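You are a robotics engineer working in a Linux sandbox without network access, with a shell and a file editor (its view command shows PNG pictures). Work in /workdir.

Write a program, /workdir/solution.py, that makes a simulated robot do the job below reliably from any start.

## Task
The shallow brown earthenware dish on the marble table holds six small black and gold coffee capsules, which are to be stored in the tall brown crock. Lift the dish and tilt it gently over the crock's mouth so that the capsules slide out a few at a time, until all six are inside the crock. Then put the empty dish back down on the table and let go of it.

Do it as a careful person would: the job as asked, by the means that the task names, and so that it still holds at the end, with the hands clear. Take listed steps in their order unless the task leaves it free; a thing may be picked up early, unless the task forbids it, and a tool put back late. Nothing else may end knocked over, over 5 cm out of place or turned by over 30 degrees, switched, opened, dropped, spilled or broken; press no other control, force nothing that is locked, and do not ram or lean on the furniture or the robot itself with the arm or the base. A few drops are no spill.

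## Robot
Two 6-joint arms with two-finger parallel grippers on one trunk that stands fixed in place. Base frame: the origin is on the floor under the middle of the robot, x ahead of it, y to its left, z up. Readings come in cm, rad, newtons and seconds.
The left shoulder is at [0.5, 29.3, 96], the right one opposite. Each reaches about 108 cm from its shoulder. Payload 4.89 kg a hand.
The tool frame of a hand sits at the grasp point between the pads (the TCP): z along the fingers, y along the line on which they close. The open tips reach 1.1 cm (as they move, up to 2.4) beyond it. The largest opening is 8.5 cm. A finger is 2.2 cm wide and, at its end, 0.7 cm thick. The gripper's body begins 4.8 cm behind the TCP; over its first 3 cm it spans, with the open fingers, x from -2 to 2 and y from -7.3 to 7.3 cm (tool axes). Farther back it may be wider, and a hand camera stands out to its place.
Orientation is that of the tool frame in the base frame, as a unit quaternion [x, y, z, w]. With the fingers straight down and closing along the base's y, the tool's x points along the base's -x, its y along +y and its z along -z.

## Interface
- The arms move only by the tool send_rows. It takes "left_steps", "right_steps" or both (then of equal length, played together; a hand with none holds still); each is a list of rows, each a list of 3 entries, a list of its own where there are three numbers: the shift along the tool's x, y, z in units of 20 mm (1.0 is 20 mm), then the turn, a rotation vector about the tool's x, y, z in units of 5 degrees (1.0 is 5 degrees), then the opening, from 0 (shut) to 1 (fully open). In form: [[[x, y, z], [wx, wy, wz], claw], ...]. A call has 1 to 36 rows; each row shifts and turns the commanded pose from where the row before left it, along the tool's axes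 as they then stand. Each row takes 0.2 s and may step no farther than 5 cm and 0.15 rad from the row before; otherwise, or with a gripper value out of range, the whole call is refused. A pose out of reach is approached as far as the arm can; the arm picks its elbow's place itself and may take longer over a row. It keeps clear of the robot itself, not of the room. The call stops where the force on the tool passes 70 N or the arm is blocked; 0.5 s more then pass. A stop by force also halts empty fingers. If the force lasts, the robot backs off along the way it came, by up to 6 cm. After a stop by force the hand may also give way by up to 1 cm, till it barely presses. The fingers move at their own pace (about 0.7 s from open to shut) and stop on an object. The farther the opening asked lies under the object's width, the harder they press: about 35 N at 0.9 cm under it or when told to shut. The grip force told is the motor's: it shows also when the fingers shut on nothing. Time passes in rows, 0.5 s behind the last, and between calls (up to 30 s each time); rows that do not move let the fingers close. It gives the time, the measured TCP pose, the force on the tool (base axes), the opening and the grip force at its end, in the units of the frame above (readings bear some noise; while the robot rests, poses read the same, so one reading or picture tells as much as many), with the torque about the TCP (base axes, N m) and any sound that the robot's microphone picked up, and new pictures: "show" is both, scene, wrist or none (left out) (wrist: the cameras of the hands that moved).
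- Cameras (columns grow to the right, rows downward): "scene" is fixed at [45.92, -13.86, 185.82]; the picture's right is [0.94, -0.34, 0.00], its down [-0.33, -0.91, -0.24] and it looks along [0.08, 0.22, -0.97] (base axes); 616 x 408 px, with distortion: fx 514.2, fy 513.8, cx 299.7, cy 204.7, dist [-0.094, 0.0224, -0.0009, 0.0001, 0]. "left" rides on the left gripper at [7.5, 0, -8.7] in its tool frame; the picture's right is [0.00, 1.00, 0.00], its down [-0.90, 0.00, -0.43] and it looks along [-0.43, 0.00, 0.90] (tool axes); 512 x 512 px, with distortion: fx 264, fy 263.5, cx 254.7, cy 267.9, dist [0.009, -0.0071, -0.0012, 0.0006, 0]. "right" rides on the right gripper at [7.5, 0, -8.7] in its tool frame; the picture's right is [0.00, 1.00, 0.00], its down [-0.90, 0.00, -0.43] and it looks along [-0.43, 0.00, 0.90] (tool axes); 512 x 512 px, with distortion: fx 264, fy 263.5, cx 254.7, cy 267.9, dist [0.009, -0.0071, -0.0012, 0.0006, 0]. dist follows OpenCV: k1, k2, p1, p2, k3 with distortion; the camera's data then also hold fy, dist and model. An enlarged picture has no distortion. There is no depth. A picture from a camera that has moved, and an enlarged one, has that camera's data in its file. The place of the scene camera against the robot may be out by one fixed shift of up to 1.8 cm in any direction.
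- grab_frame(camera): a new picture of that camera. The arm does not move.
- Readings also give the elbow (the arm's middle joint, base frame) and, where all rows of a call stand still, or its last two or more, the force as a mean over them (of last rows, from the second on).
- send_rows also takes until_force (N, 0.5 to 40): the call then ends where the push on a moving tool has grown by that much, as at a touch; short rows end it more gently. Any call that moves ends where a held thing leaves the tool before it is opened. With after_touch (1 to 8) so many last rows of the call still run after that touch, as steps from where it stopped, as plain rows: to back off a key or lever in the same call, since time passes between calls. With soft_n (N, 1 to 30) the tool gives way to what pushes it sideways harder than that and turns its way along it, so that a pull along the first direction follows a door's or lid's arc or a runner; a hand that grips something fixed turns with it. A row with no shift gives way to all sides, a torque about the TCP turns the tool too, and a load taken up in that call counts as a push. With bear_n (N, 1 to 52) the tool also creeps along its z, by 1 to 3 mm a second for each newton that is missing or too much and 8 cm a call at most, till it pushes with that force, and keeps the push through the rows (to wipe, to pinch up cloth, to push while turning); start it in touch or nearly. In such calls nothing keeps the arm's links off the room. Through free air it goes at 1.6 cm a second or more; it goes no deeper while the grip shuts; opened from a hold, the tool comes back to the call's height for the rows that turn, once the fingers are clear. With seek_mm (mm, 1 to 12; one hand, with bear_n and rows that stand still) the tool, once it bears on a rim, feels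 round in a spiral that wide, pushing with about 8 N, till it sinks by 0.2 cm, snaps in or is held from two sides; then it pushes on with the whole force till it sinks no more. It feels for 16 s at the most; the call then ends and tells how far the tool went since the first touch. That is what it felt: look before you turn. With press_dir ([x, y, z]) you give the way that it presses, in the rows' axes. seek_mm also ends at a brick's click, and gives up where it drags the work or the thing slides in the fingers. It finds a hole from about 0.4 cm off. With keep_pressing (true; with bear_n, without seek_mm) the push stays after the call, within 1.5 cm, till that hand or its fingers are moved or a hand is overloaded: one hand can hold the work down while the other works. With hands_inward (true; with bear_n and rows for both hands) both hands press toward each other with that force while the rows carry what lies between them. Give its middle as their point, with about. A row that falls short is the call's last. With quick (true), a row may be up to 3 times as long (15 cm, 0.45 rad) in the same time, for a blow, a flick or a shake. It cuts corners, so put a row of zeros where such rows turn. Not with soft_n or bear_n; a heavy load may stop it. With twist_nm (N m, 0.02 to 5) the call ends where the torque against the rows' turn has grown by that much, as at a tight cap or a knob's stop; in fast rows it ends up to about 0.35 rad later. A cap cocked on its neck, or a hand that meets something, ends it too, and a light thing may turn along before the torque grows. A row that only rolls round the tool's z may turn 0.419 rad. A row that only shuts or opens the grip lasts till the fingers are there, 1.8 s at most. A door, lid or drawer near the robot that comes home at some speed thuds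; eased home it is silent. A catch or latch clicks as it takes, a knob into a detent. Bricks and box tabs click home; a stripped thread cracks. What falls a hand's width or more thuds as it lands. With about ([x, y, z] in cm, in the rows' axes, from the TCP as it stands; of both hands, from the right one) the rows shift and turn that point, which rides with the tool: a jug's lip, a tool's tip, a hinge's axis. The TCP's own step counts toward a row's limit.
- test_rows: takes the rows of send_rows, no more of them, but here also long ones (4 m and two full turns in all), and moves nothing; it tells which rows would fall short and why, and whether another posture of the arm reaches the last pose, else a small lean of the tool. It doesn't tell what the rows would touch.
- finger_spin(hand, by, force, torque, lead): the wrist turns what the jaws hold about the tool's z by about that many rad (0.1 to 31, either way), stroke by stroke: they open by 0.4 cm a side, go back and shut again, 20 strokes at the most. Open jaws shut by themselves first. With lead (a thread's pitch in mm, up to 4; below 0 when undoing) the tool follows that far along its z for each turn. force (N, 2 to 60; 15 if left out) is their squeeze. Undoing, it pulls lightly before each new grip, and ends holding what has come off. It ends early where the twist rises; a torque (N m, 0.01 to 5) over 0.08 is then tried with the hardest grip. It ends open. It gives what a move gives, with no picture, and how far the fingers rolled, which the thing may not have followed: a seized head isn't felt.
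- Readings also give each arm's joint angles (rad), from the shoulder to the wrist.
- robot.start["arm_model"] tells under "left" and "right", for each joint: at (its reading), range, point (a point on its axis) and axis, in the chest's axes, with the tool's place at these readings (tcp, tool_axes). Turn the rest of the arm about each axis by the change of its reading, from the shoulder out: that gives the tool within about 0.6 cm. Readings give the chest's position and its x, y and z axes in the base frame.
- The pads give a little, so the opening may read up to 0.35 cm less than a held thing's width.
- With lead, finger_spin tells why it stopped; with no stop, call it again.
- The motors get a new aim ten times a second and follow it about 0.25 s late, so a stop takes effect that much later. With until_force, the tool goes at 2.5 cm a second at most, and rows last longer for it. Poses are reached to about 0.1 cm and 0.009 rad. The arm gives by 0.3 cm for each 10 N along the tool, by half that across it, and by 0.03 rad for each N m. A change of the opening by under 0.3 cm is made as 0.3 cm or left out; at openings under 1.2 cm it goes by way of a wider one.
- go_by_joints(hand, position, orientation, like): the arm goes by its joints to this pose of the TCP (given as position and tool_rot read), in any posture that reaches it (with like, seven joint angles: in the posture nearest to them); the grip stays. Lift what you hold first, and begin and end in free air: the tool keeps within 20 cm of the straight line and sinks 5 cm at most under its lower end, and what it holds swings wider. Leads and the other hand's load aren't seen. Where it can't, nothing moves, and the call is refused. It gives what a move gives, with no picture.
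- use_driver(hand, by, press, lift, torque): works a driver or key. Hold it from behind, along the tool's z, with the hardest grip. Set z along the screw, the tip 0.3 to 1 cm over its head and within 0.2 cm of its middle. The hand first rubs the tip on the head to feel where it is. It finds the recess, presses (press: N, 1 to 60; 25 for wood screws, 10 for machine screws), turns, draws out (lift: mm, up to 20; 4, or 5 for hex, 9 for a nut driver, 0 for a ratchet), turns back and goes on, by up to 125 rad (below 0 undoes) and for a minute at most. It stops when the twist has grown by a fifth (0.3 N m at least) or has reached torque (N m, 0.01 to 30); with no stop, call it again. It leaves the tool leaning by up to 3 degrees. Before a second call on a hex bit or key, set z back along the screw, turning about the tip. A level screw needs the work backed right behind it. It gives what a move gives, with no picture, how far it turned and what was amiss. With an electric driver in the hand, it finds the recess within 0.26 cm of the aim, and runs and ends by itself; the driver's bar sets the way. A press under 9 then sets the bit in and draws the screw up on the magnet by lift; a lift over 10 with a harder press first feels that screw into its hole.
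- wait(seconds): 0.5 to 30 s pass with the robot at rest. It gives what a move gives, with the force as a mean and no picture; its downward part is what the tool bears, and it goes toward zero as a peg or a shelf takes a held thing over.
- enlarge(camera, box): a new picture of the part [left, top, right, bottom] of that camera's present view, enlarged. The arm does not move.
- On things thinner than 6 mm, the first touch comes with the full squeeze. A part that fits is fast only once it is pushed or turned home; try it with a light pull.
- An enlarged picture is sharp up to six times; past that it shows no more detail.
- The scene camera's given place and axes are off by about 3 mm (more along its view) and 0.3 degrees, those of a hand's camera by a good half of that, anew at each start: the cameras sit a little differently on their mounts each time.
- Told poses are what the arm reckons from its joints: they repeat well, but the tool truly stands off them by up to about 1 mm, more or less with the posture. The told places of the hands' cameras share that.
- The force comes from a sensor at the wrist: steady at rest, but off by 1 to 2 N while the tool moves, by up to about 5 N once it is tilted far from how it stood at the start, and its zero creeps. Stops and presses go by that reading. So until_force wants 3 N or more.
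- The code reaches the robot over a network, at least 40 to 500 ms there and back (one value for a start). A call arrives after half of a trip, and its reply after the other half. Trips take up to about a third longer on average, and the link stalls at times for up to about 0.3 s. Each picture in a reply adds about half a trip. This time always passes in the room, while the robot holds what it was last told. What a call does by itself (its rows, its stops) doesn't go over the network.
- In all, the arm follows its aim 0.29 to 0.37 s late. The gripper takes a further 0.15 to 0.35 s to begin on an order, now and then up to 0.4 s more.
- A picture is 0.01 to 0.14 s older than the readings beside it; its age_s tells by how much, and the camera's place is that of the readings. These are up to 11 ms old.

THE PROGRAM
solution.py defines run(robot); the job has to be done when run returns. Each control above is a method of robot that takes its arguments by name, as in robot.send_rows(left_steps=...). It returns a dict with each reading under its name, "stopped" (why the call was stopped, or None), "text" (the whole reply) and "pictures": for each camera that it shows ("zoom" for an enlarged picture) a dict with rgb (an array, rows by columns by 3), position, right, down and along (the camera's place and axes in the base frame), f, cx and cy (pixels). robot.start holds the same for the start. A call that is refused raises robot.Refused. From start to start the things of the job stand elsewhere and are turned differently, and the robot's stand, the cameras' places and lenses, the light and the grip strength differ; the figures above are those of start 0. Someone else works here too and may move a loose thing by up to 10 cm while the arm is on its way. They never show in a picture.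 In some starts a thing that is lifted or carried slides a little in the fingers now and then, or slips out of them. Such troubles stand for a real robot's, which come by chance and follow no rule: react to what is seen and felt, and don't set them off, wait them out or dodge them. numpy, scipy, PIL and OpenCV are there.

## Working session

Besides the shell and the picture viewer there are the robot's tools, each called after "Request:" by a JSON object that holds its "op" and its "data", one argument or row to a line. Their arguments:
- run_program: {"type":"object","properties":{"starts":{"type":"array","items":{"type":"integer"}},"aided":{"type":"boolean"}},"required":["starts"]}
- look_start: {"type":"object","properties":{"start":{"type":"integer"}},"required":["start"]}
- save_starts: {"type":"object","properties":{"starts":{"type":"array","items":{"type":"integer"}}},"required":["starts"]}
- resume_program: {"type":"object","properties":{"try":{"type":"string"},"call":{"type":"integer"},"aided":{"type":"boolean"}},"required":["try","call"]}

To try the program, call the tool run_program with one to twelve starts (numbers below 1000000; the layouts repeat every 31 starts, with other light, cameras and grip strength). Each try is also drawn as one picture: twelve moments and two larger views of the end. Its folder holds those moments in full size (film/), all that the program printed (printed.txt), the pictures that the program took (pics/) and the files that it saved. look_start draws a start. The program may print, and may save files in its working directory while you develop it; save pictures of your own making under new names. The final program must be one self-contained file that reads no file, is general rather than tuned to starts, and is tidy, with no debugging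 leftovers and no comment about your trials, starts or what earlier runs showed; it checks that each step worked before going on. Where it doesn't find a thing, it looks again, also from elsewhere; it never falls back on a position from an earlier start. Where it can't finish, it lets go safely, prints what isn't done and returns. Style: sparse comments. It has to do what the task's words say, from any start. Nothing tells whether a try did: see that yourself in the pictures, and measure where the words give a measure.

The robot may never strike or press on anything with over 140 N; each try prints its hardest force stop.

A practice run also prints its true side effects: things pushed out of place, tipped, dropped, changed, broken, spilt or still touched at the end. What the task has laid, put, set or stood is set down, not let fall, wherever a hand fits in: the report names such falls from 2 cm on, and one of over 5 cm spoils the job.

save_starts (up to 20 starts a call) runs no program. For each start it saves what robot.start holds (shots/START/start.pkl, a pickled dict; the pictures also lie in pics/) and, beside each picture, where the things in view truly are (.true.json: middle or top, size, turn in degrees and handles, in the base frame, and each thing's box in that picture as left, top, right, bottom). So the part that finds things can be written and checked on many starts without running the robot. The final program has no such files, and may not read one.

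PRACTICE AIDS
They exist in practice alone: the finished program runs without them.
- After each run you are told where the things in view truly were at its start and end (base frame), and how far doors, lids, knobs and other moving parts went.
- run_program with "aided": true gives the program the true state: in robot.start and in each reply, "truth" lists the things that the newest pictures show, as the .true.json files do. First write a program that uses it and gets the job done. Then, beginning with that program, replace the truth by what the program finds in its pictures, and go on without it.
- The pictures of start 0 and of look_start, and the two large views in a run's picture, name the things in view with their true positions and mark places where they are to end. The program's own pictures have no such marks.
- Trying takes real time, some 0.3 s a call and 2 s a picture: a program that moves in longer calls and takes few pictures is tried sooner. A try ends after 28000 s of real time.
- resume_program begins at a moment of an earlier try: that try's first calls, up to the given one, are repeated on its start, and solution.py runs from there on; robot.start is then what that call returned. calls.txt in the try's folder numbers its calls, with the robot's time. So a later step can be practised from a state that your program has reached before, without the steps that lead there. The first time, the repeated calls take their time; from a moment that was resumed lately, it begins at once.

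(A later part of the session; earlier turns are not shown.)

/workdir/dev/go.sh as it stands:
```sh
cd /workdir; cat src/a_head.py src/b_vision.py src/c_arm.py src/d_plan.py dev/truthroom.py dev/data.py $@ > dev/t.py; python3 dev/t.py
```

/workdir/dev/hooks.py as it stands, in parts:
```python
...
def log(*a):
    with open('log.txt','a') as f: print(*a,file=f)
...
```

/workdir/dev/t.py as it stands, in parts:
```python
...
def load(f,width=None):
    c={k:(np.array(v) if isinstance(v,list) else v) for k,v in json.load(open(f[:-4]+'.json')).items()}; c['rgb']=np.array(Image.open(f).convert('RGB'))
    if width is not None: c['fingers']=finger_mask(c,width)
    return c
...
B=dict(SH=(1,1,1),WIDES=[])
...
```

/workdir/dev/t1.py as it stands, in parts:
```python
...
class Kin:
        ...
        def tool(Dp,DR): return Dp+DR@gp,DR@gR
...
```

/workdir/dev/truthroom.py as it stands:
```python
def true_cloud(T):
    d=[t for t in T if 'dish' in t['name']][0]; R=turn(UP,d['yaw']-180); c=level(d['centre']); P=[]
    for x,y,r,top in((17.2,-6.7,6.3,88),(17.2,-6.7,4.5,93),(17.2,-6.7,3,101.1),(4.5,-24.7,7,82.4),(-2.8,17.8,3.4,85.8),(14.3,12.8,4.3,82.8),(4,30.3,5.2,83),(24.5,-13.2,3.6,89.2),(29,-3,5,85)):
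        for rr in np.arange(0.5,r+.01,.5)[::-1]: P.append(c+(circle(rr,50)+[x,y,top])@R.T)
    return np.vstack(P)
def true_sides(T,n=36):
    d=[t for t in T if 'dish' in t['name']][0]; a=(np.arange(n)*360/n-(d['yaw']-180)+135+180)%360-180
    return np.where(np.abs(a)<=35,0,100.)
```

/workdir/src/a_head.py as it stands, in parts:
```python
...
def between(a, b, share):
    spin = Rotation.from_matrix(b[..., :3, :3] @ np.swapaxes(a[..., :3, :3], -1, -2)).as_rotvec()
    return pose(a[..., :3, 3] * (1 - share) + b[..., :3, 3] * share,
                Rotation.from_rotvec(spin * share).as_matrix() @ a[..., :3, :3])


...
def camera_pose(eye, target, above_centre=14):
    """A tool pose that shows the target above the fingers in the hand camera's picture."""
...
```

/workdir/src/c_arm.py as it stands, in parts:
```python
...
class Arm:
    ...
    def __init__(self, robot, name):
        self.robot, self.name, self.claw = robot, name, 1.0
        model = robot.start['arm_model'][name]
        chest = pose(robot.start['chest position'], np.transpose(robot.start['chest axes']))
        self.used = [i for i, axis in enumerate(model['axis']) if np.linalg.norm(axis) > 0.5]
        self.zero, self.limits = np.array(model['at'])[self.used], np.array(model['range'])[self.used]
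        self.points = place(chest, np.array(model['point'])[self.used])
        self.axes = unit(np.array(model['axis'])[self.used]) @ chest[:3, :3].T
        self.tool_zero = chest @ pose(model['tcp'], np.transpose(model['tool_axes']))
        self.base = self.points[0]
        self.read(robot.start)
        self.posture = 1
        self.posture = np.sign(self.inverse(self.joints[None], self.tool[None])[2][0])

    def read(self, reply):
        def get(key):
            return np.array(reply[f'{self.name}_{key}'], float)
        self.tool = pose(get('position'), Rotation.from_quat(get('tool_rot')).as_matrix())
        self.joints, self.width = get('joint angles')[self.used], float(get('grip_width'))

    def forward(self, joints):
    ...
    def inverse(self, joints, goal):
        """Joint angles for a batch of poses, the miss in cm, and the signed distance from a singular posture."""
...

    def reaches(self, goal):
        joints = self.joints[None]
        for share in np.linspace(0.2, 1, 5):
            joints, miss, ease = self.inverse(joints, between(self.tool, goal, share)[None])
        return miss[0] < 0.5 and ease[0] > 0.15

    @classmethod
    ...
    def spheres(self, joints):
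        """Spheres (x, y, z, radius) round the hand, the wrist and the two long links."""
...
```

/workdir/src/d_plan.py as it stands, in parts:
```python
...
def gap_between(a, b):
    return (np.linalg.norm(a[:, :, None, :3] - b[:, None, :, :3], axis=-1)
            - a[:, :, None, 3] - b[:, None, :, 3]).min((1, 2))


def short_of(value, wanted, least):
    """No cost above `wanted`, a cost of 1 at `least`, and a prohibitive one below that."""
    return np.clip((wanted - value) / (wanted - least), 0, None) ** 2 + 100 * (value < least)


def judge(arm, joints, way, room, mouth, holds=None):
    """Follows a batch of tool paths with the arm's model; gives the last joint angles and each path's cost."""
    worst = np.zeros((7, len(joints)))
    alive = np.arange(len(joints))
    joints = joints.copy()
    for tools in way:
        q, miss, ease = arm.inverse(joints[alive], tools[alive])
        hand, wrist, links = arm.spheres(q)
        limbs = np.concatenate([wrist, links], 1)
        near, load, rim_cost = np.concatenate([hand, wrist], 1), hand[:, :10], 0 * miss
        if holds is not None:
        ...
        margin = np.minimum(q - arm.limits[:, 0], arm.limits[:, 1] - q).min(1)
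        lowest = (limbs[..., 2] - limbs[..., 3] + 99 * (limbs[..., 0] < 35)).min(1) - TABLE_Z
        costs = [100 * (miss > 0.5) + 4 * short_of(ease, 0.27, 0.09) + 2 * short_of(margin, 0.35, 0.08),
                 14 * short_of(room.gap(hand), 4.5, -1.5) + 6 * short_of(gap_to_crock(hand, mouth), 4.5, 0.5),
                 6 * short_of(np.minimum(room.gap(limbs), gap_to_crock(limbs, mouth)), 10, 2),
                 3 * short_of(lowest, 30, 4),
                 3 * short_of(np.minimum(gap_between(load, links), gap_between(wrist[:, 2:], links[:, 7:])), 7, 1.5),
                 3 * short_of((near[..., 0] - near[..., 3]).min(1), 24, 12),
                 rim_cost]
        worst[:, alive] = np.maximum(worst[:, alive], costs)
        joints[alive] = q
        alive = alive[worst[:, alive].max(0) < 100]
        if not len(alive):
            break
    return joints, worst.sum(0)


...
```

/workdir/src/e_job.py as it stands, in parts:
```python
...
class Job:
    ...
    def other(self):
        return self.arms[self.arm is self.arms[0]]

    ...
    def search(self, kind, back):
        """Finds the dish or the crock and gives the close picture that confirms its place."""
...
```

```bash
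cd /workdir; python3 dev/wsum.py runs/021_start* | cut -c1-420; for s in 49 41; do echo == $s; head -48 runs/021_start$s/log.txt | cut -c1-175; done
```

```text
== 021_start12 plan right g225 [(1, 0)] rel225 gap seen 4.7 true 4.4 3.3s | pour [  0.45 -59.97 180.  ]
    g 24 0.96@47 1.07@91 1.25@103 0.96@129 1.07@190 1.13@203 | err 0.6 tilt 1 sup 0.39 | in 62:1 82:5 90:4 105:2 | stops 1 | rd.46 rc.87 sc.78 rd.33 sc.10! lc.47 sc.47 rd.28
== 021_start28 plan left g235 [(-1, 0)] rel235 gap seen 6.1 true 5.0 3.4s | plan left g225 [(-1, 10)] rel218 gap seen 7.1 true 7.3 3.6s | pour [  0.01  54.88 180.  ]
    g 34 1.12@43 1.55@52 1.43@60 1.05@117 0.99@163 1.05@229 0.99@236 | err 0.3 tilt -1 sup 0.35 | in 91:3 105:2 | stops 2 | ld.54 lc.87 sc.79 ld.33 ld.56 lc.84 sc.80 ld.31 sc.58 sc.55 ld.32
== 021_start30 plan right g255 [(1, 0)] rel210 gap seen 4.7 true 9.0 4.0s | pour [  2.19 -59.33 165.  ]
    g 30 1.27@51 1.08@67 1.03@137 1.08@174 0.92@187 | err 0.8 tilt -4 sup 0.33 | in 69:2 90:4 97:3 104:0 | stops 2 | ld.42 lc.78 sc.82 rd.30 sc.17! lc.45 sc.33 rd.28
== 021_start34 plan left g230 [(-1, 10)] rel230 gap seen 4.8 true 4.4 3.4s | pour [  0.01  69.63 180.  ]
    g 22 1.07@45 1.00@98 0.93@148 0.85@166 0.78@178 | err 0.6 tilt 1 sup 0.38 | in 69:2 76:3 105:2 | stops 1 | ld.44 lc.84 sc.64 ld.27 sc.23! rc.29! sc.39 ld.29
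== 021_start41 plan right g255 [(-1, -20)] rel255 gap seen 4.5 true 3.7 3.3s | plan right g255 [(-1, -20)] rel256 gap seen 4.3 true 3.7 3.8s | plan right g210 [(1, 10)] rel214 gap seen 11.5 true 9.3 3.4s | pour [  2.03 -44.74 165.  ] | plan right g220 [(1, -10)] rel224 gap seen 4.5 true 2.7 3.5s | pour [  2.61 -50.88 180.  ] | plan right g210 [(1, 10)] rel213 gap seen 11.8 true 10.0 4.2s | pour [  3.16 -43.92 165.  ]
    g 25 1.04@44 1.55@54 1.07@118 1.44@127 1.26@190 1.00@308 0.89@324 0.78@337 1.26@417 1.70@426 1.78@460 1.66@473 1.04@530 1.15@559 1.33@569 | err 0.5 tilt 1 sup 0.46 | in  | stops 6 | rd.53 rc.79 sc.83 rd.33 rd.53 rc.82 sc.84 rd.32 rd.50 rc.82 sc.85 rd.42 sc.25! lc.46 rd.53 rc.82 sc.85 rd.35 rd.54 rc.82 sc.85 rd.41 rd.55 rc.81 sc.84 rd.35 rd.55
== 021_start49 plan right g200 [(1, 0)] rel200 gap seen 12.0 true 11.6 3.9s | pour [  2.03 -50.04 180.  ] | plan right g205 [(1, 10)] rel201 gap seen 13.4 true 13.5 3.9s | pour [  1.63 -45.85 180.  ] | plan right g200 [(1, 0)] rel193 gap seen 13.2 true 13.9 3.6s | pour [  1.51 -56.   180.  ] | plan right g205 [(1, 10)] rel200 gap seen 13.4 true 13.9 4.1s | plan right g230 [(-1, 10)] rel225 gap seen 6.2 true 5.9 3.7s 
    g 44 1.00@44 1.08@156 1.00@304 | err 0.7 tilt -1 sup 0.44 | in  | stops 6 | rd.53 rc.86 sc.82 rd.32 sc.12! lc.46 rd.53 rc.85 sc.82 rd.31 sc.10! lc.50 rd.53 rc.86 sc.82 rd.35 sc.11! lc.32 rd.52 rc.85 sc.82 rd.31 rd.54 rc.86 sc.82 rd.32 rd.53 rc.86 sc.82 rd.35 rd.53
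== 021_start55 plan right g255 [(1, 0)] rel210 gap seen 3.8 true 9.0 3.9s | pour [  1.63 -56.98 165.  ]
    g 40 1.18@49 | err 0.5 tilt 1 sup 0.38 | in 83:1 90:4 97:1 | stops 1 | ld.44 lc.81 sc.86 rd.24 sc.21! lc.42 sc.49 rd.24
== 021_start75 plan right g230 [(-1, 20)] rel50 gap seen 0.6 true -0.8 1.1s | pour [ 10.7  129.03 270.  ]
    g 26 1.04@56 0.92@185 | err 0.4 tilt -1 sup 0.38 | in 62:1 76:4 90:6 97:3 105:0 | stops 1 | ld.55 lc.74 sc.82 rd.39 sc.18! lc.07! sc.48 rd.29
== 49
  9.9 locate right dish score 0.53 sup 0.69  [-0.43 -0.41]
      holds True
 16.7 locate right crock score 0.86 sup 0.89  [-0.05 -0.18]
 16.7 locate scene crock score 0.82 sup 0.88  [0.94 0.2 ]
plan right g200 [(1, 0)] rel200 gap seen 12.0 true 11.6 3.9s
 36.8 locate right dish score 0.32 sup 0.51  [ 0.43 -0.18]
 44.3 shut g44 w1.00 F[-1.9 -1.2 -0.9] sup0.47 slip0.0/0 err[ 0.02 -0.16  0.14] tilt 1/1 inhand[-1.  -7.6  5.9]
 47.2 track g44 w1.00 F[-1.1 -0.8 -5.7] sup0.51 slip0.5/1 err[-0.34 -0.21  0.41] tilt 0/1 inhand[-1.  -7.5  5.9]
 52.7 track g43 w1.00 F[-1.4 -1.  -5.6] sup0.52 slip0.6/2 err[-0.55 -0.11  0.42] tilt 1/1 inhand[-1.  -7.6  6. ]
 58.6 track g43 w1.00 F[-1.4 -1.1 -5.8] sup0.55 slip0.1/2 err[-0.15  0.08  0.3 ] tilt 1/1 inhand[-1.  -7.5  6. ]
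pour [  2.03 -50.04 180.  ]
 71.1 track g43 w1.00 F[-1.4 -1.  -6.1] sup0.54 slip0.3/1 err[-0.36 -0.24  0.2 ] tilt 0/0 inhand[-1.  -7.6  5.9] in 0/6
 71.1 locate scene crock score 0.12 sup 0.29 NONE [ 7.31 -8.44]
 71.1 locate left crock score 0.46 sup 0.55  [-0.3  -0.16]
 77.3 track g44 w1.00 F[-1.1 -0.8 -6. ] sup0.55 slip0.3/2 err[-0.48 -0.15  0.19] tilt 0/0 inhand[-1.  -7.6  5.9] in 0/6
put_back
 77.3 track g44 w1.00 F[-1.1 -0.8 -6. ] sup0.54 slip0.3/2 err[-0.48 -0.15  0.19] tilt 0/0 inhand[-1.  -7.6  5.9]
 85.7 track g43 w1.00 F[-1.9 -0.9 -5.9] sup0.54 slip0.2/1 err[-0.13 -0.11  0.36] tilt 1/1 inhand[-1.  -7.5  6. ]
 91.4 track g43 w1.00 F[-1.3 -0.6 -5.2] sup0.54 slip0.3/1 err[-0.19 -0.25  0.35] tilt 1/0 inhand[-1.1 -7.6  6. ]
 97.1 track g44 w1.00 F[-1.1 -1.  -5.3] sup0.51 slip0.4/2 err[-0.3  -0.08  0.41] tilt 1/0 inhand[-1.1 -7.4  5.9]
   STOPPED stopped in row 13 (right hand): the force on the tool changed by as much as was asked; the commanded pose now lies on the row's line, as far along as the tool got
101.4 open g43 w1.00 F[-1.1 -1.1 -2.4] sup0.51 slip0.4/2 err[-0.46 -0.1   0.3 ] tilt 0/1 inhand[-1.  -7.6  5.9]
110.1 free g0 w2.44 F[-1.5 -1.  -1.4] dish[66.9, -6.0, 76.9] t0
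117.9 locate right dish score 0.53 sup 0.71  [-0.4  -0.41]
      holds True
124.7 locate right crock score 0.85 sup 0.89  [-0.06 -0.17]
124.7 locate scene crock score 0.82 sup 0.88  [-0.05 -0.18]
plan right g205 [(1, 10)] rel201 gap seen 13.4 true 13.5 3.9s
145.1 locate right dish score 0.31 sup 0.50  [ 0.31 -0.19]
152.8 shut g43 w1.04 F[-1.2 -1.1 -1.1] sup0.47 slip0.0/0 err[-0.01 -0.11  0.22] tilt 1/1 inhand[-2.  -7.5  5.8]
155.7 track g44 w1.08 F[-1.1 -0.8 -6.2] sup0.52 slip0.6/1 err[-0.43 -0.2   0.44] tilt 1/1 inhand[-2.  -7.5  5.8]
161.2 track g44 w1.08 F[-1.8 -1.2 -6.1] sup0.55 slip0.6/1 err[-0.41 -0.12  0.45] tilt 0/1 inhand[-2.  -7.5  5.8]
167.0 track g44 w1.08 F[-1.7 -1.2 -6.3] sup0.57 slip0.2/1 err[-0.1  -0.07  0.29] tilt 1/1 inhand[-2.  -7.5  5.8]
pour [  1.63 -45.85 180.  ]
179.3 track g44 w1.08 F[-1.8 -0.9 -6.1] sup0.55 slip0.5/2 err[-0.23  0.    0.42] tilt 1/1 inhand[-1.9 -7.4  5.8] in 0/6
179.3 locate scene crock score 0.10 sup 0.31 NONE [ 7.5  -8.08]
179.3 locate left crock score 0.50 sup 0.59  [-0.39  0.06]
185.5 track g43 w1.08 F[-1.4 -0.8 -5.9] sup0.52 slip0.5/2 err[-0.25  0.04  0.39] tilt 0/0 inhand[-2.  -7.5  5.7] in 0/6
put_back
185.5 track g43 w1.08 F[-1.4 -0.8 -5.9] sup0.52 slip0.5/2 err[-0.25  0.04  0.39] tilt 0/0 inhand[-2.  -7.5  5.7]
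194.1 track g44 w1.08 F[-2.4 -1.  -5.5] sup0.57 slip0.3/1 err[-0.13 -0.14  0.35] tilt 1/1 inhand[-2.1 -7.4  5.8]
199.9 track g44 w1.08 F[-1.8 -1.1 -5.6] sup0.55 slip0.3/1 err[-0.18 -0.12  0.36] tilt 0/1 inhand[-2.  -7.5  5.9]
205.6 track g44 w1.08 F[-1.5 -1.1 -5.1] sup0.52 slip0.5/2 err[-0.41 -0.22  0.43] tilt 0/1 inhand[-2.1 -7.5  5.9]
   STOPPED stopped in row 14 (right hand): the force on the tool changed by as much as was asked; the commanded pose now lies on the row's line, as far along as the tool got
209.9 open g44 w1.04 F[-1.8 -0.8 -2.6] sup0.52 slip0.5/2 err[-0.38 -0.17  0.34] tilt 0/1 inhand[-2.1 -7.5  5.8]
218.5 free g0 w2.40 F[-2.  -1.3 -1.5] dish[66.8, -5.5, 76.9] t0
226.3 locate right dish score 0.53 sup 0.71  [-0.48 -0.37]
      holds True
== 41
 10.6 locate right dish score 0.53 sup 0.74  [ 0.29 -0.01]
      holds True
 17.9 locate right crock score 0.79 sup 0.89  [0.3  0.08]
 17.9 locate scene crock score 0.83 sup 0.87  [ 0.5  -0.81]
plan right g255 [(-1, -20)] rel255 gap seen 4.5 true 3.7 3.3s
 36.4 locate right dish score 0.33 sup 0.67  [0.38 0.06]
 44.3 shut g25 w1.04 F[-1.   2.4  1.5] sup0.48 slip0.0/0 err[0.18 0.18 0.09] tilt 1/0 inhand[2.5 7.5 5.5]
 48.0 track g26 w1.04 F[-1.3  0.5 -5.4] sup0.47 slip0.0/0 err[0.24 0.24 0.12] tilt 0/1 inhand[2.5 7.4 5.5]
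 54.1 track g26 w1.55 F[-1.3  1.1 -6.1] sup0.51 slip0.3/15 err[-0.03 -0.    0.19] tilt 14/14 inhand[3.  5.6 7.2]
put_back
 54.1 track g26 w1.55 F[-1.3  1.1 -6.1] sup0.52 slip0.3/15 err[-0.03 -0.    0.19] tilt 14/14 inhand[3.  5.6 7.2]
 61.5 track g26 w1.55 F[-1.4  1.2 -5.3] sup0.49 slip0.2/14 err[0.08 0.04 0.12] tilt 3/3 inhand[3.  5.7 7.1]
   STOPPED stopped in row 14 (right hand): the force on the tool changed by as much as was asked; the commanded pose now lies on the row's line, as far along as the tool got
 66.3 open g23 w1.48 F[-1.9  0.9 -5.2] sup0.49 slip0.2/14 err[ 0.02  0.04 -1.06] tilt 3/4 inhand[2.7 6.5 6.4]
 75.2 free g0 w2.74 F[-1.8  2.1 -0.4] dish[75.1, 0.0, 76.9] t0
 83.5 locate right dish score 0.53 sup 0.74  [0.25 0.01]
      holds True
 90.6 locate right crock score 0.82 sup 0.89  [0.26 0.09]
 90.6 locate scene crock score 0.84 sup 0.87  [0.29 0.09]
plan right g255 [(-1, -20)] rel256 gap seen 4.3 true 3.7 3.8s
110.0 locate right dish score 0.32 sup 0.68  [0.42 0.15]
118.0 shut g25 w1.07 F[-0.8  0.8  0.2] sup0.47 slip0.0/0 err[0.22 0.21 0.18] tilt 1/0 inhand[2.7 7.4 5.6]
121.3 track g26 w1.07 F[-1.8  1.3 -5.8] sup0.46 slip0.1/1 err[0.13 0.11 0.12] tilt 1/1 inhand[2.6 7.5 5.6]
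127.4 track g26 w1.44 F[-1.6  1.1 -5.5] sup0.52 slip0.3/12 err[-0.22  0.01  0.33] tilt 11/11 inhand[3.1 6.1 7.5]
put_back
127.4 track g26 w1.44 F[-1.6  1.1 -5.5] sup0.52 slip0.3/12 err[-0.12  0.01  0.33] tilt 11/11 inhand[3.2 6.1 7.5]
134.6 track g26 w1.44 F[-1.8  1.  -5.4] sup0.48 slip0.8/12 err[ 0.   -0.11  0.17] tilt 2/3 inhand[3.2 6.3 7.8]
   STOPPED stopped in row 12 (right hand): the force on the tool changed by as much as was asked; the commanded pose now lies on the row's line, as far along as the tool got
139.1 open g26 w1.33 F[-1.5  1.5 -5.3] sup0.48 slip0.8/12 err[ 0.02 -0.02 -0.48] tilt 1/4 inhand[3.  6.7 7.3]
147.9 free g0 w2.55 F[-1.4  1.5 -0.6] dish[75.3, 0.4, 76.9] t0
156.2 locate right dish score 0.50 sup 0.73  [ 0.2  -0.09]
      holds True
163.2 locate right crock score 0.82 sup 0.89  [0.27 0.09]
163.2 locate scene crock score 0.85 sup 0.87  [0.26 0.1 ]
plan right g210 [(1, 10)] rel214 gap seen 11.5 true 9.3 3.4s
182.6 locate right dish score 0.42 sup 0.60  [-0.2  0.2]
190.5 shut g26 w1.26 F[-1.7  1.1 -1. ] sup0.52 slip0.0/0 err[-0.16  0.29 -0.09] tilt 0/0 inhand[-0.8 -7.5  6.1]
193.7 track g26 w1.26 F[-1.6  0.4 -6.1] sup0.52 slip0.0/0 err[-0.25  0.37 -0.11] tilt 0/0 inhand[-0.7 -7.6  6.1]
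199.8 track g26 w1.26 F[-1.7  0.4 -5.5] sup0.51 slip0.1/0 err[-0.13  0.3  -0.05] tilt 1/1 inhand[-0.8 -7.6  6.1]
206.0 track g25 w1.29 F[-2.   0.5 -6.3] sup0.52 slip0.1/2 err[-0.08  0.31 -0.09] tilt 3/3 inhand[-0.8 -7.4  6.3]
pour [  2.03 -44.74 165.  ]
218.8 track g24 w1.29 F[-0.5  0.1 -5.3] sup0.55 slip0.1/2 err[-0.06  0.34 -0.1 ] tilt 0/1 inhand[-0.8 -7.5  6.3] in 0/6
218.8 locate scene crock score 0.25 sup 0.38 NONE [ 9.01 -0.38]
218.8 locate left crock score 0.46 sup 0.53  [-0.53  0.48]
228.5 track g25 w1.29 F[-0.3  0.2 -6.2] sup0.55 slip0.1/3 err[ 0.19  0.23 -0.13] tilt 0/0 inhand[-0.8 -7.4  6.2] in 0/6
put_back
228.5 track g25 w1.29 F[-0.3  0.2 -6.2] sup0.54 slip0.1/3 err[ 0.09  0.23 -0.13] tilt 0/0 inhand[-0.8 -7.5  6.2]
239.0 track g26 w1.29 F[-1.7  0.7 -6. ] sup0.51 slip0.2/4 err[-0.    0.11 -0.13] tilt 4/3 inhand[-0.8 -7.4  6.4]
```

```bash
cd /workdir; ls runs/021_start49; grep -n -E "7[0-9]\.[0-9]" runs/021_start49/calls.txt | head -12 | cut -c1-400; echo; sed -n 1,200p runs/021_start49/log.txt | grep -n -B3 -A6 -E "rim|g205|g230" | tail -60 | cut -c1-170
```

```text
calls.txt
film
film.png
log.txt
pics
printed.txt
rec.pkl
solution.py
33:33 71.1 s send_rows
34:34 71.2 s grab_frame
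35:35 71.3 s grab_frame
36:36 71.5 s grab_frame
37:37 77.3 s send_rows
38:38 77.4 s grab_frame
39:39 77.5 s grab_frame
40:40 77.7 s grab_frame
41:41 78.3 s grab_frame
42:42 78.5 s grab_frame
43:43 78.6 s grab_frame
90:90 173.7 s send_rows

25-      holds True
26-124.7 locate right crock score 0.85 sup 0.89  [-0.06 -0.17]
27-124.7 locate scene crock score 0.82 sup 0.88  [-0.05 -0.18]
28:plan right g205 [(1, 10)] rel201 gap seen 13.4 true 13.5 3.9s
29-145.1 locate right dish score 0.31 sup 0.50  [ 0.31 -0.19]
30-152.8 shut g43 w1.04 F[-1.2 -1.1 -1.1] sup0.47 slip0.0/0 err[-0.01 -0.11  0.22] tilt 1/1 inhand[-2.  -7.5  5.8]
31-155.7 track g44 w1.08 F[-1.1 -0.8 -6.2] sup0.52 slip0.6/1 err[-0.43 -0.2   0.44] tilt 1/1 inhand[-2.  -7.5  5.8]
32-161.2 track g44 w1.08 F[-1.8 -1.2 -6.1] sup0.55 slip0.6/1 err[-0.41 -0.12  0.45] tilt 0/1 inhand[-2.  -7.5  5.8]
33-167.0 track g44 w1.08 F[-1.7 -1.2 -6.3] sup0.57 slip0.2/1 err[-0.1  -0.07  0.29] tilt 1/1 inhand[-2.  -7.5  5.8]
34-pour [  1.63 -45.85 180.  ]
--
71-      holds True
72-343.8 locate right crock score 0.85 sup 0.89  [-0.04 -0.18]
73-343.8 locate scene crock score 0.82 sup 0.88  [-0.04 -0.18]
74:plan right g205 [(1, 10)] rel200 gap seen 13.4 true 13.9 4.1s
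75-364.4 locate right dish score 0.31 sup 0.51  [ 0.4  -0.15]
76-   STOPPED stopped in row 19 (right hand): the force on the tool changed by as much as was asked; the commanded pose now lies on the row's line, as far along as the to
77-369.8 open g0 w2.36 F[-2.6 -1.9 -0.1] dish[67.1, -5.7, 76.9] t0
78-376.0 free g0 w2.36 F[-2.2 -1.2 -0.8] dish[67.1, -5.7, 76.9] t0
79-383.8 locate right dish score 0.54 sup 0.71  [-0.47 -0.38]
80-      holds True
81-390.5 locate right crock score 0.86 sup 0.89  [-0.06 -0.17]
82-390.5 locate scene crock score 0.82 sup 0.88  [-0.05 -0.18]
83:plan right g230 [(-1, 10)] rel225 gap seen 6.2 true 5.9 3.7s
84-409.7 locate right dish score 0.32 sup 0.63  [-0.22  0.01]
85-   STOPPED stopped in row 18 (right hand): the force on the tool changed by as much as was asked; the commanded pose now lies on the row's line, as far along as the to
86-414.8 open g0 w2.40 F[-1.1 -1.6  0.8] dish[67.1, -5.7, 76.9] t0
87-421.1 free g0 w2.40 F[-1.4 -1.1  0.1] dish[67.1, -5.7, 76.9] t0
88-428.9 locate right dish score 0.53 sup 0.70  [-0.51 -0.32]
89-      holds True
```

View /workdir/runs/021_start49/film.png

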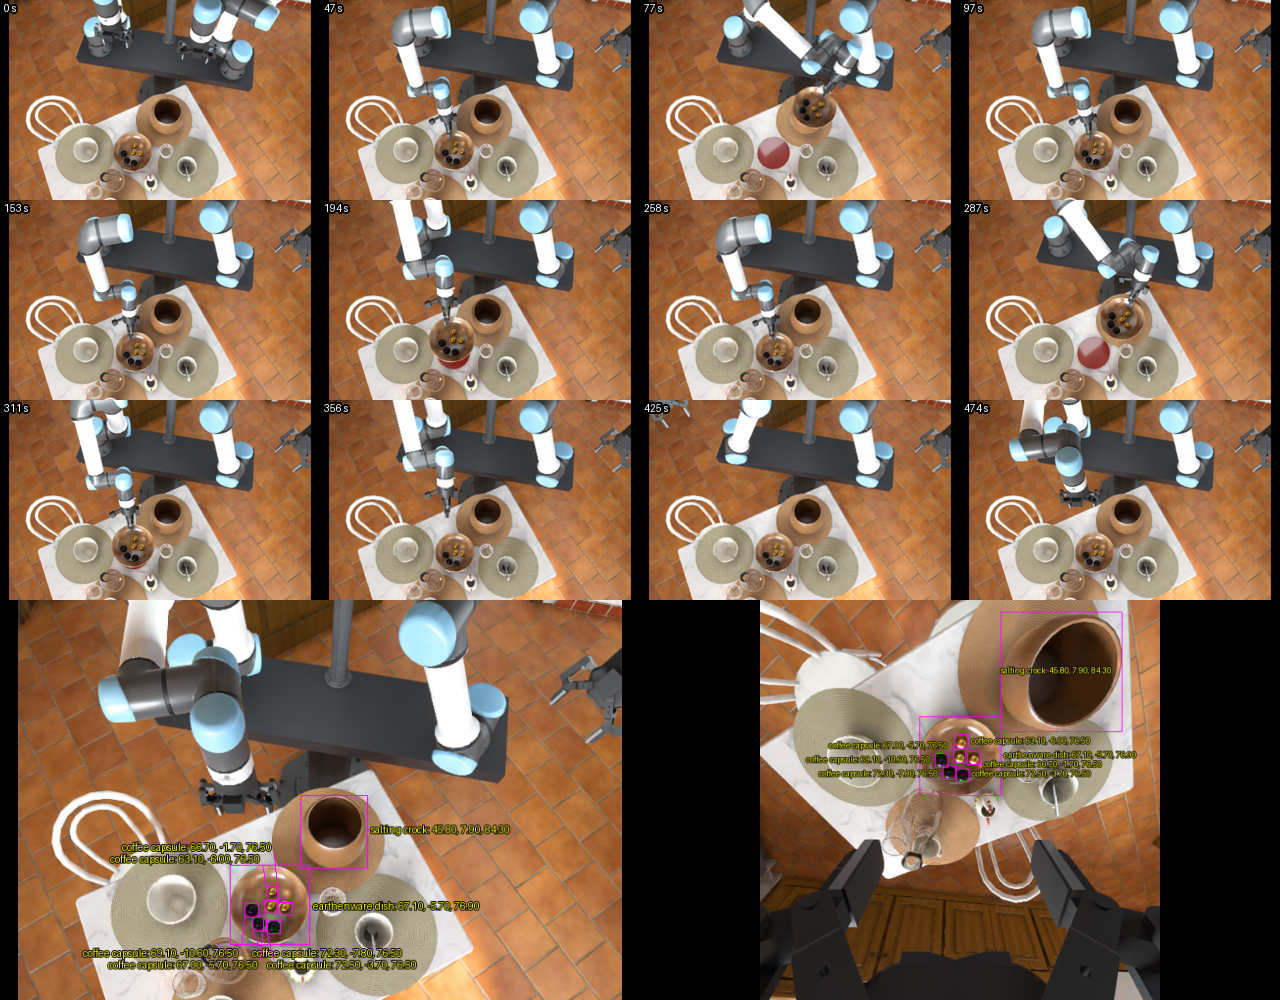

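```bash
cd /workdir; cp solution.py dev/solution_021.py; cat > solution.py <<'EOF'
def run(robot):
    print(robot.start['text'][:1500])
    r=robot.test_rows(right_steps=[[[0,0,0],[0,0,0],0],[[0,0,-10],[0,0,0],0],[[0,0,10],[0,0,0],0],[[0,-10,0],[0,0,0],0],[[0,20,0],[0,0,0],0],[[0,-10,0],[0,0,0],0]])
    print({k:v for k,v in r.items() if k!='pictures'})
    r=robot.test_rows(right_steps=[[[0,0,0.1],[0,0,0],0]])
    print({k:v for k,v in r.items() if k!='pictures'})
EOF
grep -n -E " 36[4-9]\.| 37[0-6]\." runs/021_start49/calls.txt; grep -n -E " 22[0-9]\." runs/021_start41/calls.txt; ls dev/solution_021.py
```

```text
188:188 364.4 s send_rows
189:189 364.5 s grab_frame
190:190 369.8 s send_rows
191:191 374.0 s send_rows
192:192 376.0 s send_rows
111:111 225.3 s send_rows
112:112 228.5 s send_rows
113:113 228.7 s grab_frame
114:114 228.9 s grab_frame
115:115 229.2 s grab_frame
116:116 229.9 s grab_frame
dev/solution_021.py
```

Request:
{"op": "resume_program", "data": {
  "try": "021_start49",
  "call": 37
}}

```text
start 49: the program ran to its end; ended at 78 s after 2 calls; force stops 0; side effects: tea dish is still touched; picture: runs/022_start49/film.png
truly, at the start (base frame, cm): earthenware dish middle [66.9, -6.8, 76.9], turned 180.0 degrees; salting crock middle [45.8, 7.9, 84.3], turned -180.0 degrees; coffee capsule middle [71.9, -9.3, 76.5], turned 101.0 degrees; coffee capsule middle [68.5, -11.8, 76.5], turned 129.0 degrees; coffee capsule middle [72.5, -5.2, 76.5], turned 177.0 degrees; coffee capsule middle [62.9, -6.8, 76.5], turned 180.0 degrees; coffee capsule middle [66.9, -2.8, 76.5], turned 180.0 degrees; coffee capsule middle [66.9, -6.8, 76.5], turned 180.0 degrees
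truly, at the end (base frame, cm): earthenware dish middle [45.5, 11.1, 99.4], turned 131.0 degrees; salting crock middle [45.8, 7.9, 84.3], turned -180.0 degrees; coffee capsule middle [47.0, 5.8, 99.0], turned 53.0 degrees; coffee capsule middle [42.8, 6.6, 99.0], turned 81.0 degrees; coffee capsule middle [50.5, 8.1, 99.0], turned 129.0 degrees; coffee capsule middle [42.8, 14.1, 99.0], turned 131.0 degrees; coffee capsule middle [48.5, 13.7, 99.0], turned 131.0 degrees; coffee capsule middle [45.5, 11.1, 99.0], turned 131.0 degrees; woven place mat middle [44.4, 6.5, 74.2], turned -131.0 degrees; ribbed glass middle [64.1, 11.0, 80.0], turned -180.0 degrees; breakfast cup middle [70.9, 23.5, 78.0], turned 20.0 degrees; teaspoon middle [71.7, 23.3, 80.1], turned -171.0 degrees; woven place mat middle [68.4, 24.5, 74.1], turned 98.0 degrees
time: 77.3
left_position: [33.69, 48.29, 138.32]
left_tool_rot: [0.354, 0.897, -0.123, 0.236]
left_wrist_force: [0.0, -1.9, -1.0]
left_torque: [0.17, -0.02, 0.08]
left_grip_width: 8.52
left_gripper_force: 0.1
left_joint angles: [-1.241, -0.408, 0.0, 1.22, 0.52, 1.112, -2.061]
left_elbow: [1.19, 25.79, 135.01]
right_position: [36.9, 15.48, 99.97]
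right_tool_rot: [-0.455, 0.84, -0.258, 0.147]
right_wrist_force: [-1.1, -0.8, -6.0]
right_torque: [0.28, 0.19, 0.03]
right_grip_width: 1.0
right_gripper_force: 43.3
right_joint angles: [1.082, 0.473, 0.0, 1.449, 1.876, 2.171, 0.103]
right_elbow: [14.51, -24.6, 133.81]
right hand out of reach, approached as far as the arm can: row 20 (row 20: the arm would meet the other arm; short by 0.5 cm and 0.017 rad)
right joints allow a turn about the tool's z of: [2.967, 0.0]
chest position: [0.0, -0.0, 96.0]
chest axes: [[1.0, 0.0, -0.0001], [0.0, 1.0, 0.0], [0.0001, 0.0, 1.0]]
{'stopped': None, 'text': 'right hand would fall short: row 2, 3, 5, 6 (row 2: the arm would meet the other arm; short by 20.0 cm and 0.0 rad; another posture of the arm reaches the last pose)', 'right hand would fall short': 'row 2, 3, 5, 6 (row 2: the arm would meet the other arm; short by 20.0 cm and 0.0 rad; another posture of the arm reaches the last pose)'}
{'stopped': None, 'text': 'every row is in reach', 'every row is in reach': ''}
```

```bash
cd /workdir; cat dev/t19a.py dev/t25.py; cat > dev/t32.py <<'EOF'
class RB: pass
rb=RB(); rb.start=pickle.load(open('shots/18/start.pkl','rb'))
L,Rr=Arm(rb,'left'),Arm(rb,'right')
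ql=np.array([[-1.241,-0.408,1.22,0.52,1.112,-2.061]]); qr=np.array([[1.082,0.473,1.449,1.876,2.171,0.103]])
A=np.concatenate(L.spheres(ql),1)[0]; B=np.concatenate(Rr.spheres(qr),1)[0]
print(L.forward(ql)[1][0]); print(Rr.forward(qr)[1][0])
g=np.linalg.norm(A[:,None,:3]-B[None,:,:3],axis=-1)-A[:,None,3]-B[None,:,3]
i,j=np.unravel_index(g.argmin(),g.shape); print(g.min(),i,A[i],j,B[j])
print(A[13:])
EOF
sh dev/go.sh dev/t32.py
```

```text
class RB: pass
def setup(sn,run):
    r=RB(); r.start=pickle.load(open(f'shots/{sn if sn<40 else sn%31}/start.pkl','rb')); arms=[Arm(r,'left'),Arm(r,'right')]
    T=truth(sn); centre=level(T[0]['centre'])+79*UP; mouth=level(T[1]['centre'])+94.3*UP
    P=[f for f in sorted(glob.glob(f'runs/{run}_start{sn}/pics/*.png')) if '/000_' not in f and 'scene' not in f]
    return arms,centre,mouth,[load(f,8.5) for f in P[:3]],T
from multiprocessing import Pool
def troom(T):
    tr=Room.__new__(Room); P=true_cloud(T); tops=np.zeros(Room.SHAPE[:2]); c=np.round(P-Room.ORIGIN).astype(int); np.maximum.at(tops,(c[:,0],c[:,1]),c[:,2])
    tr.field=ndimage.distance_transform_edt(~((np.arange(56)<=tops[...,None])&(tops[...,None]>0))); return tr
def one(sn):
    r=RB(); r.start=pickle.load(open(f'shots/{sn}/start.pkl','rb')); arms=[Arm(r,'left'),Arm(r,'right')]
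    T=truth(sn); centre=level(T[0]['centre'])+79*UP; mouth=level(T[1]['centre'])+94.3*UP; room=troom(T); t0=time.time()
    try: arm,home,hold=plan_grip(arms,centre,mouth,room,[])
    except Setback: return f'{sn} none'
    t=time.time()-t0; g=(home@hold)[None]; top=raised(home,mouth)[None]
    q,c=judge(arm,arm.joints[None],overhead(arm.tool,backed(g,8,18))+[g,top@hold],room,mouth)
    pc,h,l=np.ravel(judge_pours(arm,q,top,hold[None],room,mouth))
    return '%d %s g%.0f %s gap %.1f cost %.1f+%.1f head %.0f lip %d swing %.0f  %.1fs'%(sn,arm.name,bearing(home)%360,[(a,b) for a in(-1,1) for b in range(-30,31,10) if np.allclose(grip_frame(a,b),hold)],room.gap(Arm.hand(g))[0],c[0],pc,h%360,l,h-l-bearing(home),t)
with Pool(2) as p:
    for o in p.map(one,range(31)): print(o)
[[  6.01  42.    96.01]
 [ 19.06  37.52  96.01]
 [  1.2   25.82 135.02]
 [ 10.43  52.73 161.99]
 [ 22.44  48.62 161.99]
 [ 28.89  53.8  150.53]]
[[  5.97 -42.    96.01]
 [ -6.21 -35.51  96.01]
 [ 14.46 -24.58 133.85]
 [ 31.75   7.91 120.36]
 [ 20.53  13.87 120.36]
 [ 30.03  19.71 111.66]]
7.054294740992837 28 [ 10.13  31.67 115.51   5.8 ] 12 [ 24.85  22.93 120.56   5.  ]
[[  8.63  53.34 161.99   4.6 ]
 [ 16.43  50.67 161.99   4.6 ]
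 [ 22.44  48.62 161.99   4.6 ]
 [ 21.82  46.8  162.56   4.6 ]
 [ 23.99  53.14 160.55   4.6 ]
 [  1.2   25.82 135.02   4.5 ]
 [  2.51  29.63 138.84   4.5 ]
 [  3.82  33.44 142.66   4.5 ]
 [  5.12  37.26 146.48   4.5 ]
 [  6.43  41.07 150.3    4.5 ]
 [  7.74  44.88 154.12   4.5 ]
 [  9.05  48.69 157.94   4.5 ]
 [ 19.06  37.52  96.01   5.8 ]
 [ 16.08  35.57 102.51   5.8 ]
 [ 13.11  33.62 109.01   5.8 ]
 [ 10.13  31.67 115.51   5.8 ]
 [  7.15  29.72 122.02   5.8 ]
 [  4.18  27.77 128.52   5.8 ]
 [  1.2   25.82 135.02   5.8 ]]
```

```bash
cd /workdir; python3 - <<'EOF'
def sub(f,a,b):
    s=open(f).read(); assert s.count(a)==1,(f,a,s.count(a)); open(f,'w').write(s.replace(a,b))
f='src/c_arm.py'
sub(f,"""        self.posture = np.sign(self.inverse(self.joints[None], self.tool[None])[2][0])
""","""        self.posture = np.sign(self.inverse(self.joints[None], self.tool[None])[2][0])
        self.park_pose = camera_pose([26, np.sign(self.base[1]) * 56, 142], [80, 0, 90], 0)
        self.parked = np.concatenate(self.spheres(self.solve(self.park_pose)[0]), 1)
        self.other = None
""")
sub(f,"""    def reaches(self, goal):
        joints = self.joints[None]
        for share in np.linspace(0.2, 1, 5):
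            joints, miss, ease = self.inverse(joints, between(self.tool, goal, share)[None])
        return miss[0] < 0.5 and ease[0] > 0.15
""","""    def solve(self, goal):
        joints = self.joints[None]
        for share in np.linspace(0.2, 1, 5):
            joints, miss, ease = self.inverse(joints, between(self.tool, goal, share)[None])
        return joints, miss[0], ease[0]

    def reaches(self, goal):
        _, miss, ease = self.solve(goal)
        return miss < 0.5 and ease > 0.15
""")
f='src/d_plan.py'
sub(f,"worst = np.zeros((7, len(joints)))","worst = np.zeros((8, len(joints)))")
sub(f,"""                 rim_cost]""","""                 3 * short_of(gap_between(near, arm.other.parked[:, 13:]), 18, 9),
                 rim_cost]""")
sub('dev/t25.py',"arms=[Arm(r,'left'),Arm(r,'right')]","arms=[Arm(r,'left'),Arm(r,'right')]; arms[0].other,arms[1].other=arms[::-1]")
EOF
sh dev/go.sh dev/t19a.py dev/t25.py
```

```text
0 right g255 [(-1, -20)] gap 3.9 cost 1.7+1.0 head 165 lip 195 swing 75  4.6s
1 left g225 [(-1, 10)] gap 5.5 cost 2.9+0.0 head 60 lip 180 swing 15  5.2s
2 right g250 [(-1, -20)] gap 5.0 cost 1.8+2.2 head 190 lip 195 swing 105  3.8s
3 left g230 [(-1, 10)] gap 4.6 cost 1.0+0.0 head 65 lip 180 swing 15  5.5s
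4 right g215 [(1, 0)] gap 7.2 cost 1.4+0.8 head 305 lip 180 swing -90  4.5s
5 right g255 [(-1, -20)] gap 4.1 cost 1.6+1.6 head 180 lip 195 swing 90  4.2s
6 right g220 [(1, 0)] gap 5.8 cost 1.4+0.7 head 280 lip 180 swing -120  3.6s
7 right g250 [(-1, -20)] gap 5.1 cost 1.7+1.0 head 160 lip 195 swing 75  4.2s
8 right g225 [(1, 0)] gap 4.4 cost 1.3+1.6 head 300 lip 180 swing -105  3.9s
9 left g220 [(-1, 10)] gap 6.9 cost 3.0+0.2 head 70 lip 180 swing 30  4.9s
10 left g225 [(-1, 10)] gap 5.6 cost 2.8+0.0 head 60 lip 180 swing 15  4.9s
11 right g190 [(1, -10)] gap 12.3 cost 1.6+1.2 head 265 lip 165 swing -90  4.1s
12 right g200 [(1, 0)] gap 11.4 cost 1.5+0.5 head 290 lip 180 swing -90  4.0s
13 right g240 [(-1, 0)] gap 0.3 cost 8.5+10.2 head 120 lip 240 swing 0  2.7s
14 right g215 [(1, 0)] gap 7.0 cost 1.4+0.4 head 290 lip 180 swing -105  4.2s
15 right g250 [(-1, -20)] gap 5.0 cost 1.7+1.0 head 160 lip 195 swing 75  4.5s
16 left g225 [(-1, 10)] gap 5.9 cost 2.8+0.2 head 75 lip 180 swing 30  4.6s
17 left g235 [(-1, 0)] gap 4.7 cost 3.2+0.0 head 70 lip 180 swing 15  5.2s
18 left g220 [(-1, 10)] gap 7.1 cost 2.9+0.2 head 70 lip 180 swing 30  5.0s
19 right g220 [(1, 0)] gap 5.8 cost 1.3+0.8 head 295 lip 180 swing -105  4.5s
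20 right g245 [(-1, -20)] gap 6.0 cost 1.8+1.3 head 170 lip 195 swing 90  4.5s
21 right g225 [(1, 0)] gap 4.6 cost 1.2+0.5 head 300 lip 180 swing -105  4.4s
22 right g255 [(-1, -20)] gap 3.9 cost 1.9+2.0 head 180 lip 195 swing 90  3.9s
23 right g250 [(-1, -20)] gap 4.9 cost 1.8+1.7 head 160 lip 195 swing 75  4.9s
24 right g255 [(1, 0)] gap 8.8 cost 1.3+1.5 head 300 lip 165 swing -120  3.8s
25 right g210 [(1, -10)] gap 6.5 cost 1.1+0.3 head 300 lip 180 swing -90  4.4s
26 right g220 [(1, 0)] gap 5.7 cost 1.3+0.6 head 295 lip 180 swing -105  4.3s
27 right g255 [(-1, -20)] gap 3.9 cost 1.7+1.1 head 165 lip 195 swing 75  4.3s
28 left g235 [(-1, 0)] gap 5.0 cost 3.3+0.0 head 55 lip 180 swing 0  5.2s
29 right g240 [(1, -10)] gap 11.4 cost 1.5+1.7 head 300 lip 180 swing -120  3.8s
30 right g240 [(1, -10)] gap 11.4 cost 1.5+1.7 head 300 lip 180 swing -120  3.6s
```

```bash
cd /workdir; cat > solution.py <<'EOF'
import numpy as np
from scipy.spatial.transform import Rotation
def run(robot):
    s=robot.start
    print('\n'.join(l for l in s['text'].split('\n') if not l.startswith(('left','chest'))))
    r=robot.grab_frame(camera='right')
    r=robot.enlarge(camera='scene',box=[180,220,340,380])
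    r=robot.wait(seconds=1); print(r['right_wrist_force'],r['right_position'])
EOF
python3 dev/wsum.py runs/009_start* runs/010_start* runs/012_start* runs/015* runs/019* 2>/dev/null | sed -e 's/| err.*//' -e 's/gap seen.*//' | paste - - | cut -c1-170; grep -E "shut|rim" runs/021_start49/log.txt | cut -c1-140
```

```text
== 009_start0 plan right (array([22,  1,  0]), 1.395249008314705, 0.3367475163858893, -50.0, 180) | pour 0.3189589334564707 -50.0 180	
 44.3 shut g44 w1.00 F[-1.9 -1.2 -0.9] sup0.47 slip0.0/0 err[ 0.02 -0.16  0.14] tilt 1/1 inhand[-1.  -7.6  5.9]
152.8 shut g43 w1.04 F[-1.2 -1.1 -1.1] sup0.47 slip0.0/0 err[-0.01 -0.11  0.22] tilt 1/1 inhand[-2.  -7.5  5.8]
260.4 shut g44 w1.04 F[-2. -1.  0.] sup0.44 slip0.0/0 err[-0.06  0.01  0.08] tilt 1/0 inhand[ 0.1 -7.5  6.1]
```

Request:
{"op": "resume_program", "data": {
  "try": "021_start49",
  "call": 190
}}

```text
start 49: the program ran to its end; ended at 372 s after 3 calls; force stops 0; side effects: red trivet is still touched; picture: runs/023_start49/film.png
truly, at the start (base frame, cm): earthenware dish middle [66.9, -6.8, 76.9], turned 180.0 degrees; salting crock middle [45.8, 7.9, 84.3], turned -180.0 degrees; coffee capsule middle [71.9, -9.3, 76.5], turned 101.0 degrees; coffee capsule middle [68.5, -11.8, 76.5], turned 129.0 degrees; coffee capsule middle [72.5, -5.2, 76.5], turned 177.0 degrees; coffee capsule middle [62.9, -6.8, 76.5], turned 180.0 degrees; coffee capsule middle [66.9, -2.8, 76.5], turned 180.0 degrees; coffee capsule middle [66.9, -6.8, 76.5], turned 180.0 degrees
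truly, at the end (base frame, cm): earthenware dish middle [67.1, -5.7, 76.9], turned -175.0 degrees; salting crock middle [45.8, 7.9, 84.3], turned -180.0 degrees; coffee capsule middle [72.3, -7.8, 76.5], turned 107.0 degrees; coffee capsule middle [69.1, -10.6, 76.5], turned 134.0 degrees; coffee capsule middle [72.5, -3.7, 76.5], turned -177.0 degrees; coffee capsule middle [63.0, -6.0, 76.5], turned -175.0 degrees; coffee capsule middle [66.7, -1.7, 76.5], turned -175.0 degrees; coffee capsule middle [67.0, -5.7, 76.5], turned -175.0 degrees; red trivet middle [66.9, -6.8, 74.3], turned 180.0 degrees; marble table middle [72.1, -5.0, 37.0], turned 126.0 degrees; ribbed glass middle [64.1, 11.0, 80.0], turned -180.0 degrees; woven place mat middle [44.4, 6.5, 74.2], turned -131.0 degrees; coffee bowl middle [71.4, -31.5, 78.3], turned 180.0 degrees; water carafe middle [84.1, -13.5, 87.6], turned 180.0 degrees; china hen egg cup middle [81.2, 6.0, 78.4], turned -165.0 degrees; woven place mat middle [72.7, -34.0, 74.1], turned 172.0 degrees
time: 369.8
right_position: [58.32, -9.92, 77.55]
right_tool_rot: [0.784, -0.533, 0.236, -0.214]
right_wrist_force: [-2.6, -1.9, -0.1]
right_torque: [0.19, -0.34, 0.07]
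right_grip_width: 2.36
right_gripper_force: 0.1
right_joint angles: [0.389, 0.7, 0.0, 2.157, 3.491, 1.721, -1.607]
right_elbow: [31.01, -31.0, 128.51]
right joints allow a turn about the tool's z of: [4.538, -1.396]
stopped in row 19 (right hand): the force on the tool changed by as much as was asked; the commanded pose now lies on the row's line, as far along as the tool got
[-2.9, -1.8, -0.2] [58.33, -9.92, 77.56]
```

```bash
cd /workdir; python3 - <<'EOF'
import glob,re
for d in sorted(glob.glob('runs/0[012]*_start*')):
    if d[5:8] not in('009','010','012','014','015','019','020','021'): continue
    try: L=open(d+'/log.txt').read()
    except: continue
    out=[]
    for part in re.split(r'\nplan ',L)[1:]:
        m=re.match(r'(\w)\w+ \(array\(\[(.*?)\]',part)
        if m: k=m[2].split(',')[1:]
        else:
            m=re.match(r'(\w)\w+ g\d+ \[\((.*?)\)',part); k=m[2].split(',')
        part=part.split('put_back')[0]
        W=[float(w) for w in re.findall(r'(?:shut|track).*? w([\d.]+)',part)]
        g=re.search(r'shut.*? g(\d+)',part)
        if W:
            U=[W[0]]+[b for a,b in zip(W,W[1:]) if abs(a-b)>.09]
            out.append('%s%s,%s g%s %s'%(m[1],k[0].strip(),k[1].strip(),g[1] if g else '',' '.join('%.2f'%u for u in U)))
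    print(d[5:].replace('_start','/'),' | '.join(out))
EOF
```

```text
009/0 r1,0 g 0.96 0.77 0.64
009/3 l-1,0 g 0.99 0.71
010/1 r-1,0 g 1.29
010/10 r-1,0 g 1.31 2.05 1.15 0.90 0.80
010/11 r-1,0 g 1.28
010/2 
010/4 r1,0 g 0.96
010/5 r-1,0 g 0.99
010/6 r-1,0 g 1.00
010/7 r1,0 g 1.01
010/8 r-1,20 g 1.00 0.95 0.80
010/9 r-1,0 g 1.20
012/14 r-1,0 g20 1.28
012/15 r1,0 g28 1.00 1.11 0.97 1.19
012/17 r-1,0 g27 1.28
012/18 r-1,0 g26 1.27 1.64 1.32 0.71 0.48
012/19 r-1,20 g27 1.00
012/20 r1,0 g40 0.99 0.75
012/21 r1,0 g38 0.96
012/22 r-1,20 g40 1.03
012/23 r-1,0 g45 0.96
012/24 r-1,0 g43 1.09 0.99
012/26 r-1,20 g41 1.00
012/27 r1,0 g31 0.96 1.08 1.20 0.96
014/13 
014/16 
014/18 
014/29 
014/44 
015/10 r-1,0 g25 0.96
015/13 r1,20 g32 1.23
015/29 r1,0 g33 1.16
019/18 r-1,0 g26 1.27 1.12
019/24 r-1,0 g43 1.20
019/3 l-1,10 g21 1.05 1.21 0.99
019/44 r-1,10 g24 1.25
020/10 r-1,0 g26 1.15 1.41 1.09 0.99
020/14 r-1,0 g21 1.12
020/18 r-1,20 g27 0.99 0.80 0.69
020/24 r-1,0 g42 1.20 1.47 | r-1,0 g43 1.12
020/3 l-1,-10 g20 1.08 0.96 1.05 1.15 1.36 1.61
020/44 r-1,20 g25 0.99
021/12 r1,0 g24 0.96 1.07 1.25 0.96
021/28 l-1,0 g34 1.12 1.55 | l-1,10 g33 1.05
021/30 r1,0 g30 1.27 1.08
021/34 l-1,10 g22 1.07
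021/41 r-1,-20 g25 1.04 1.55 | r-1,-20 g25 1.07 1.44 | r1,10 g26 1.26 | r1,-10 g26 1.00 0.89 0.78 | r1,10 g25 1.26 1.70 | r1,-10 g26 1.04 1.15 1.33
021/49 r1,0 g44 1.00 | r1,10 g43 1.04 | r1,0 g44 1.04
021/55 r1,0 g40 1.18
021/75 r-1,20 g26 1.04
```

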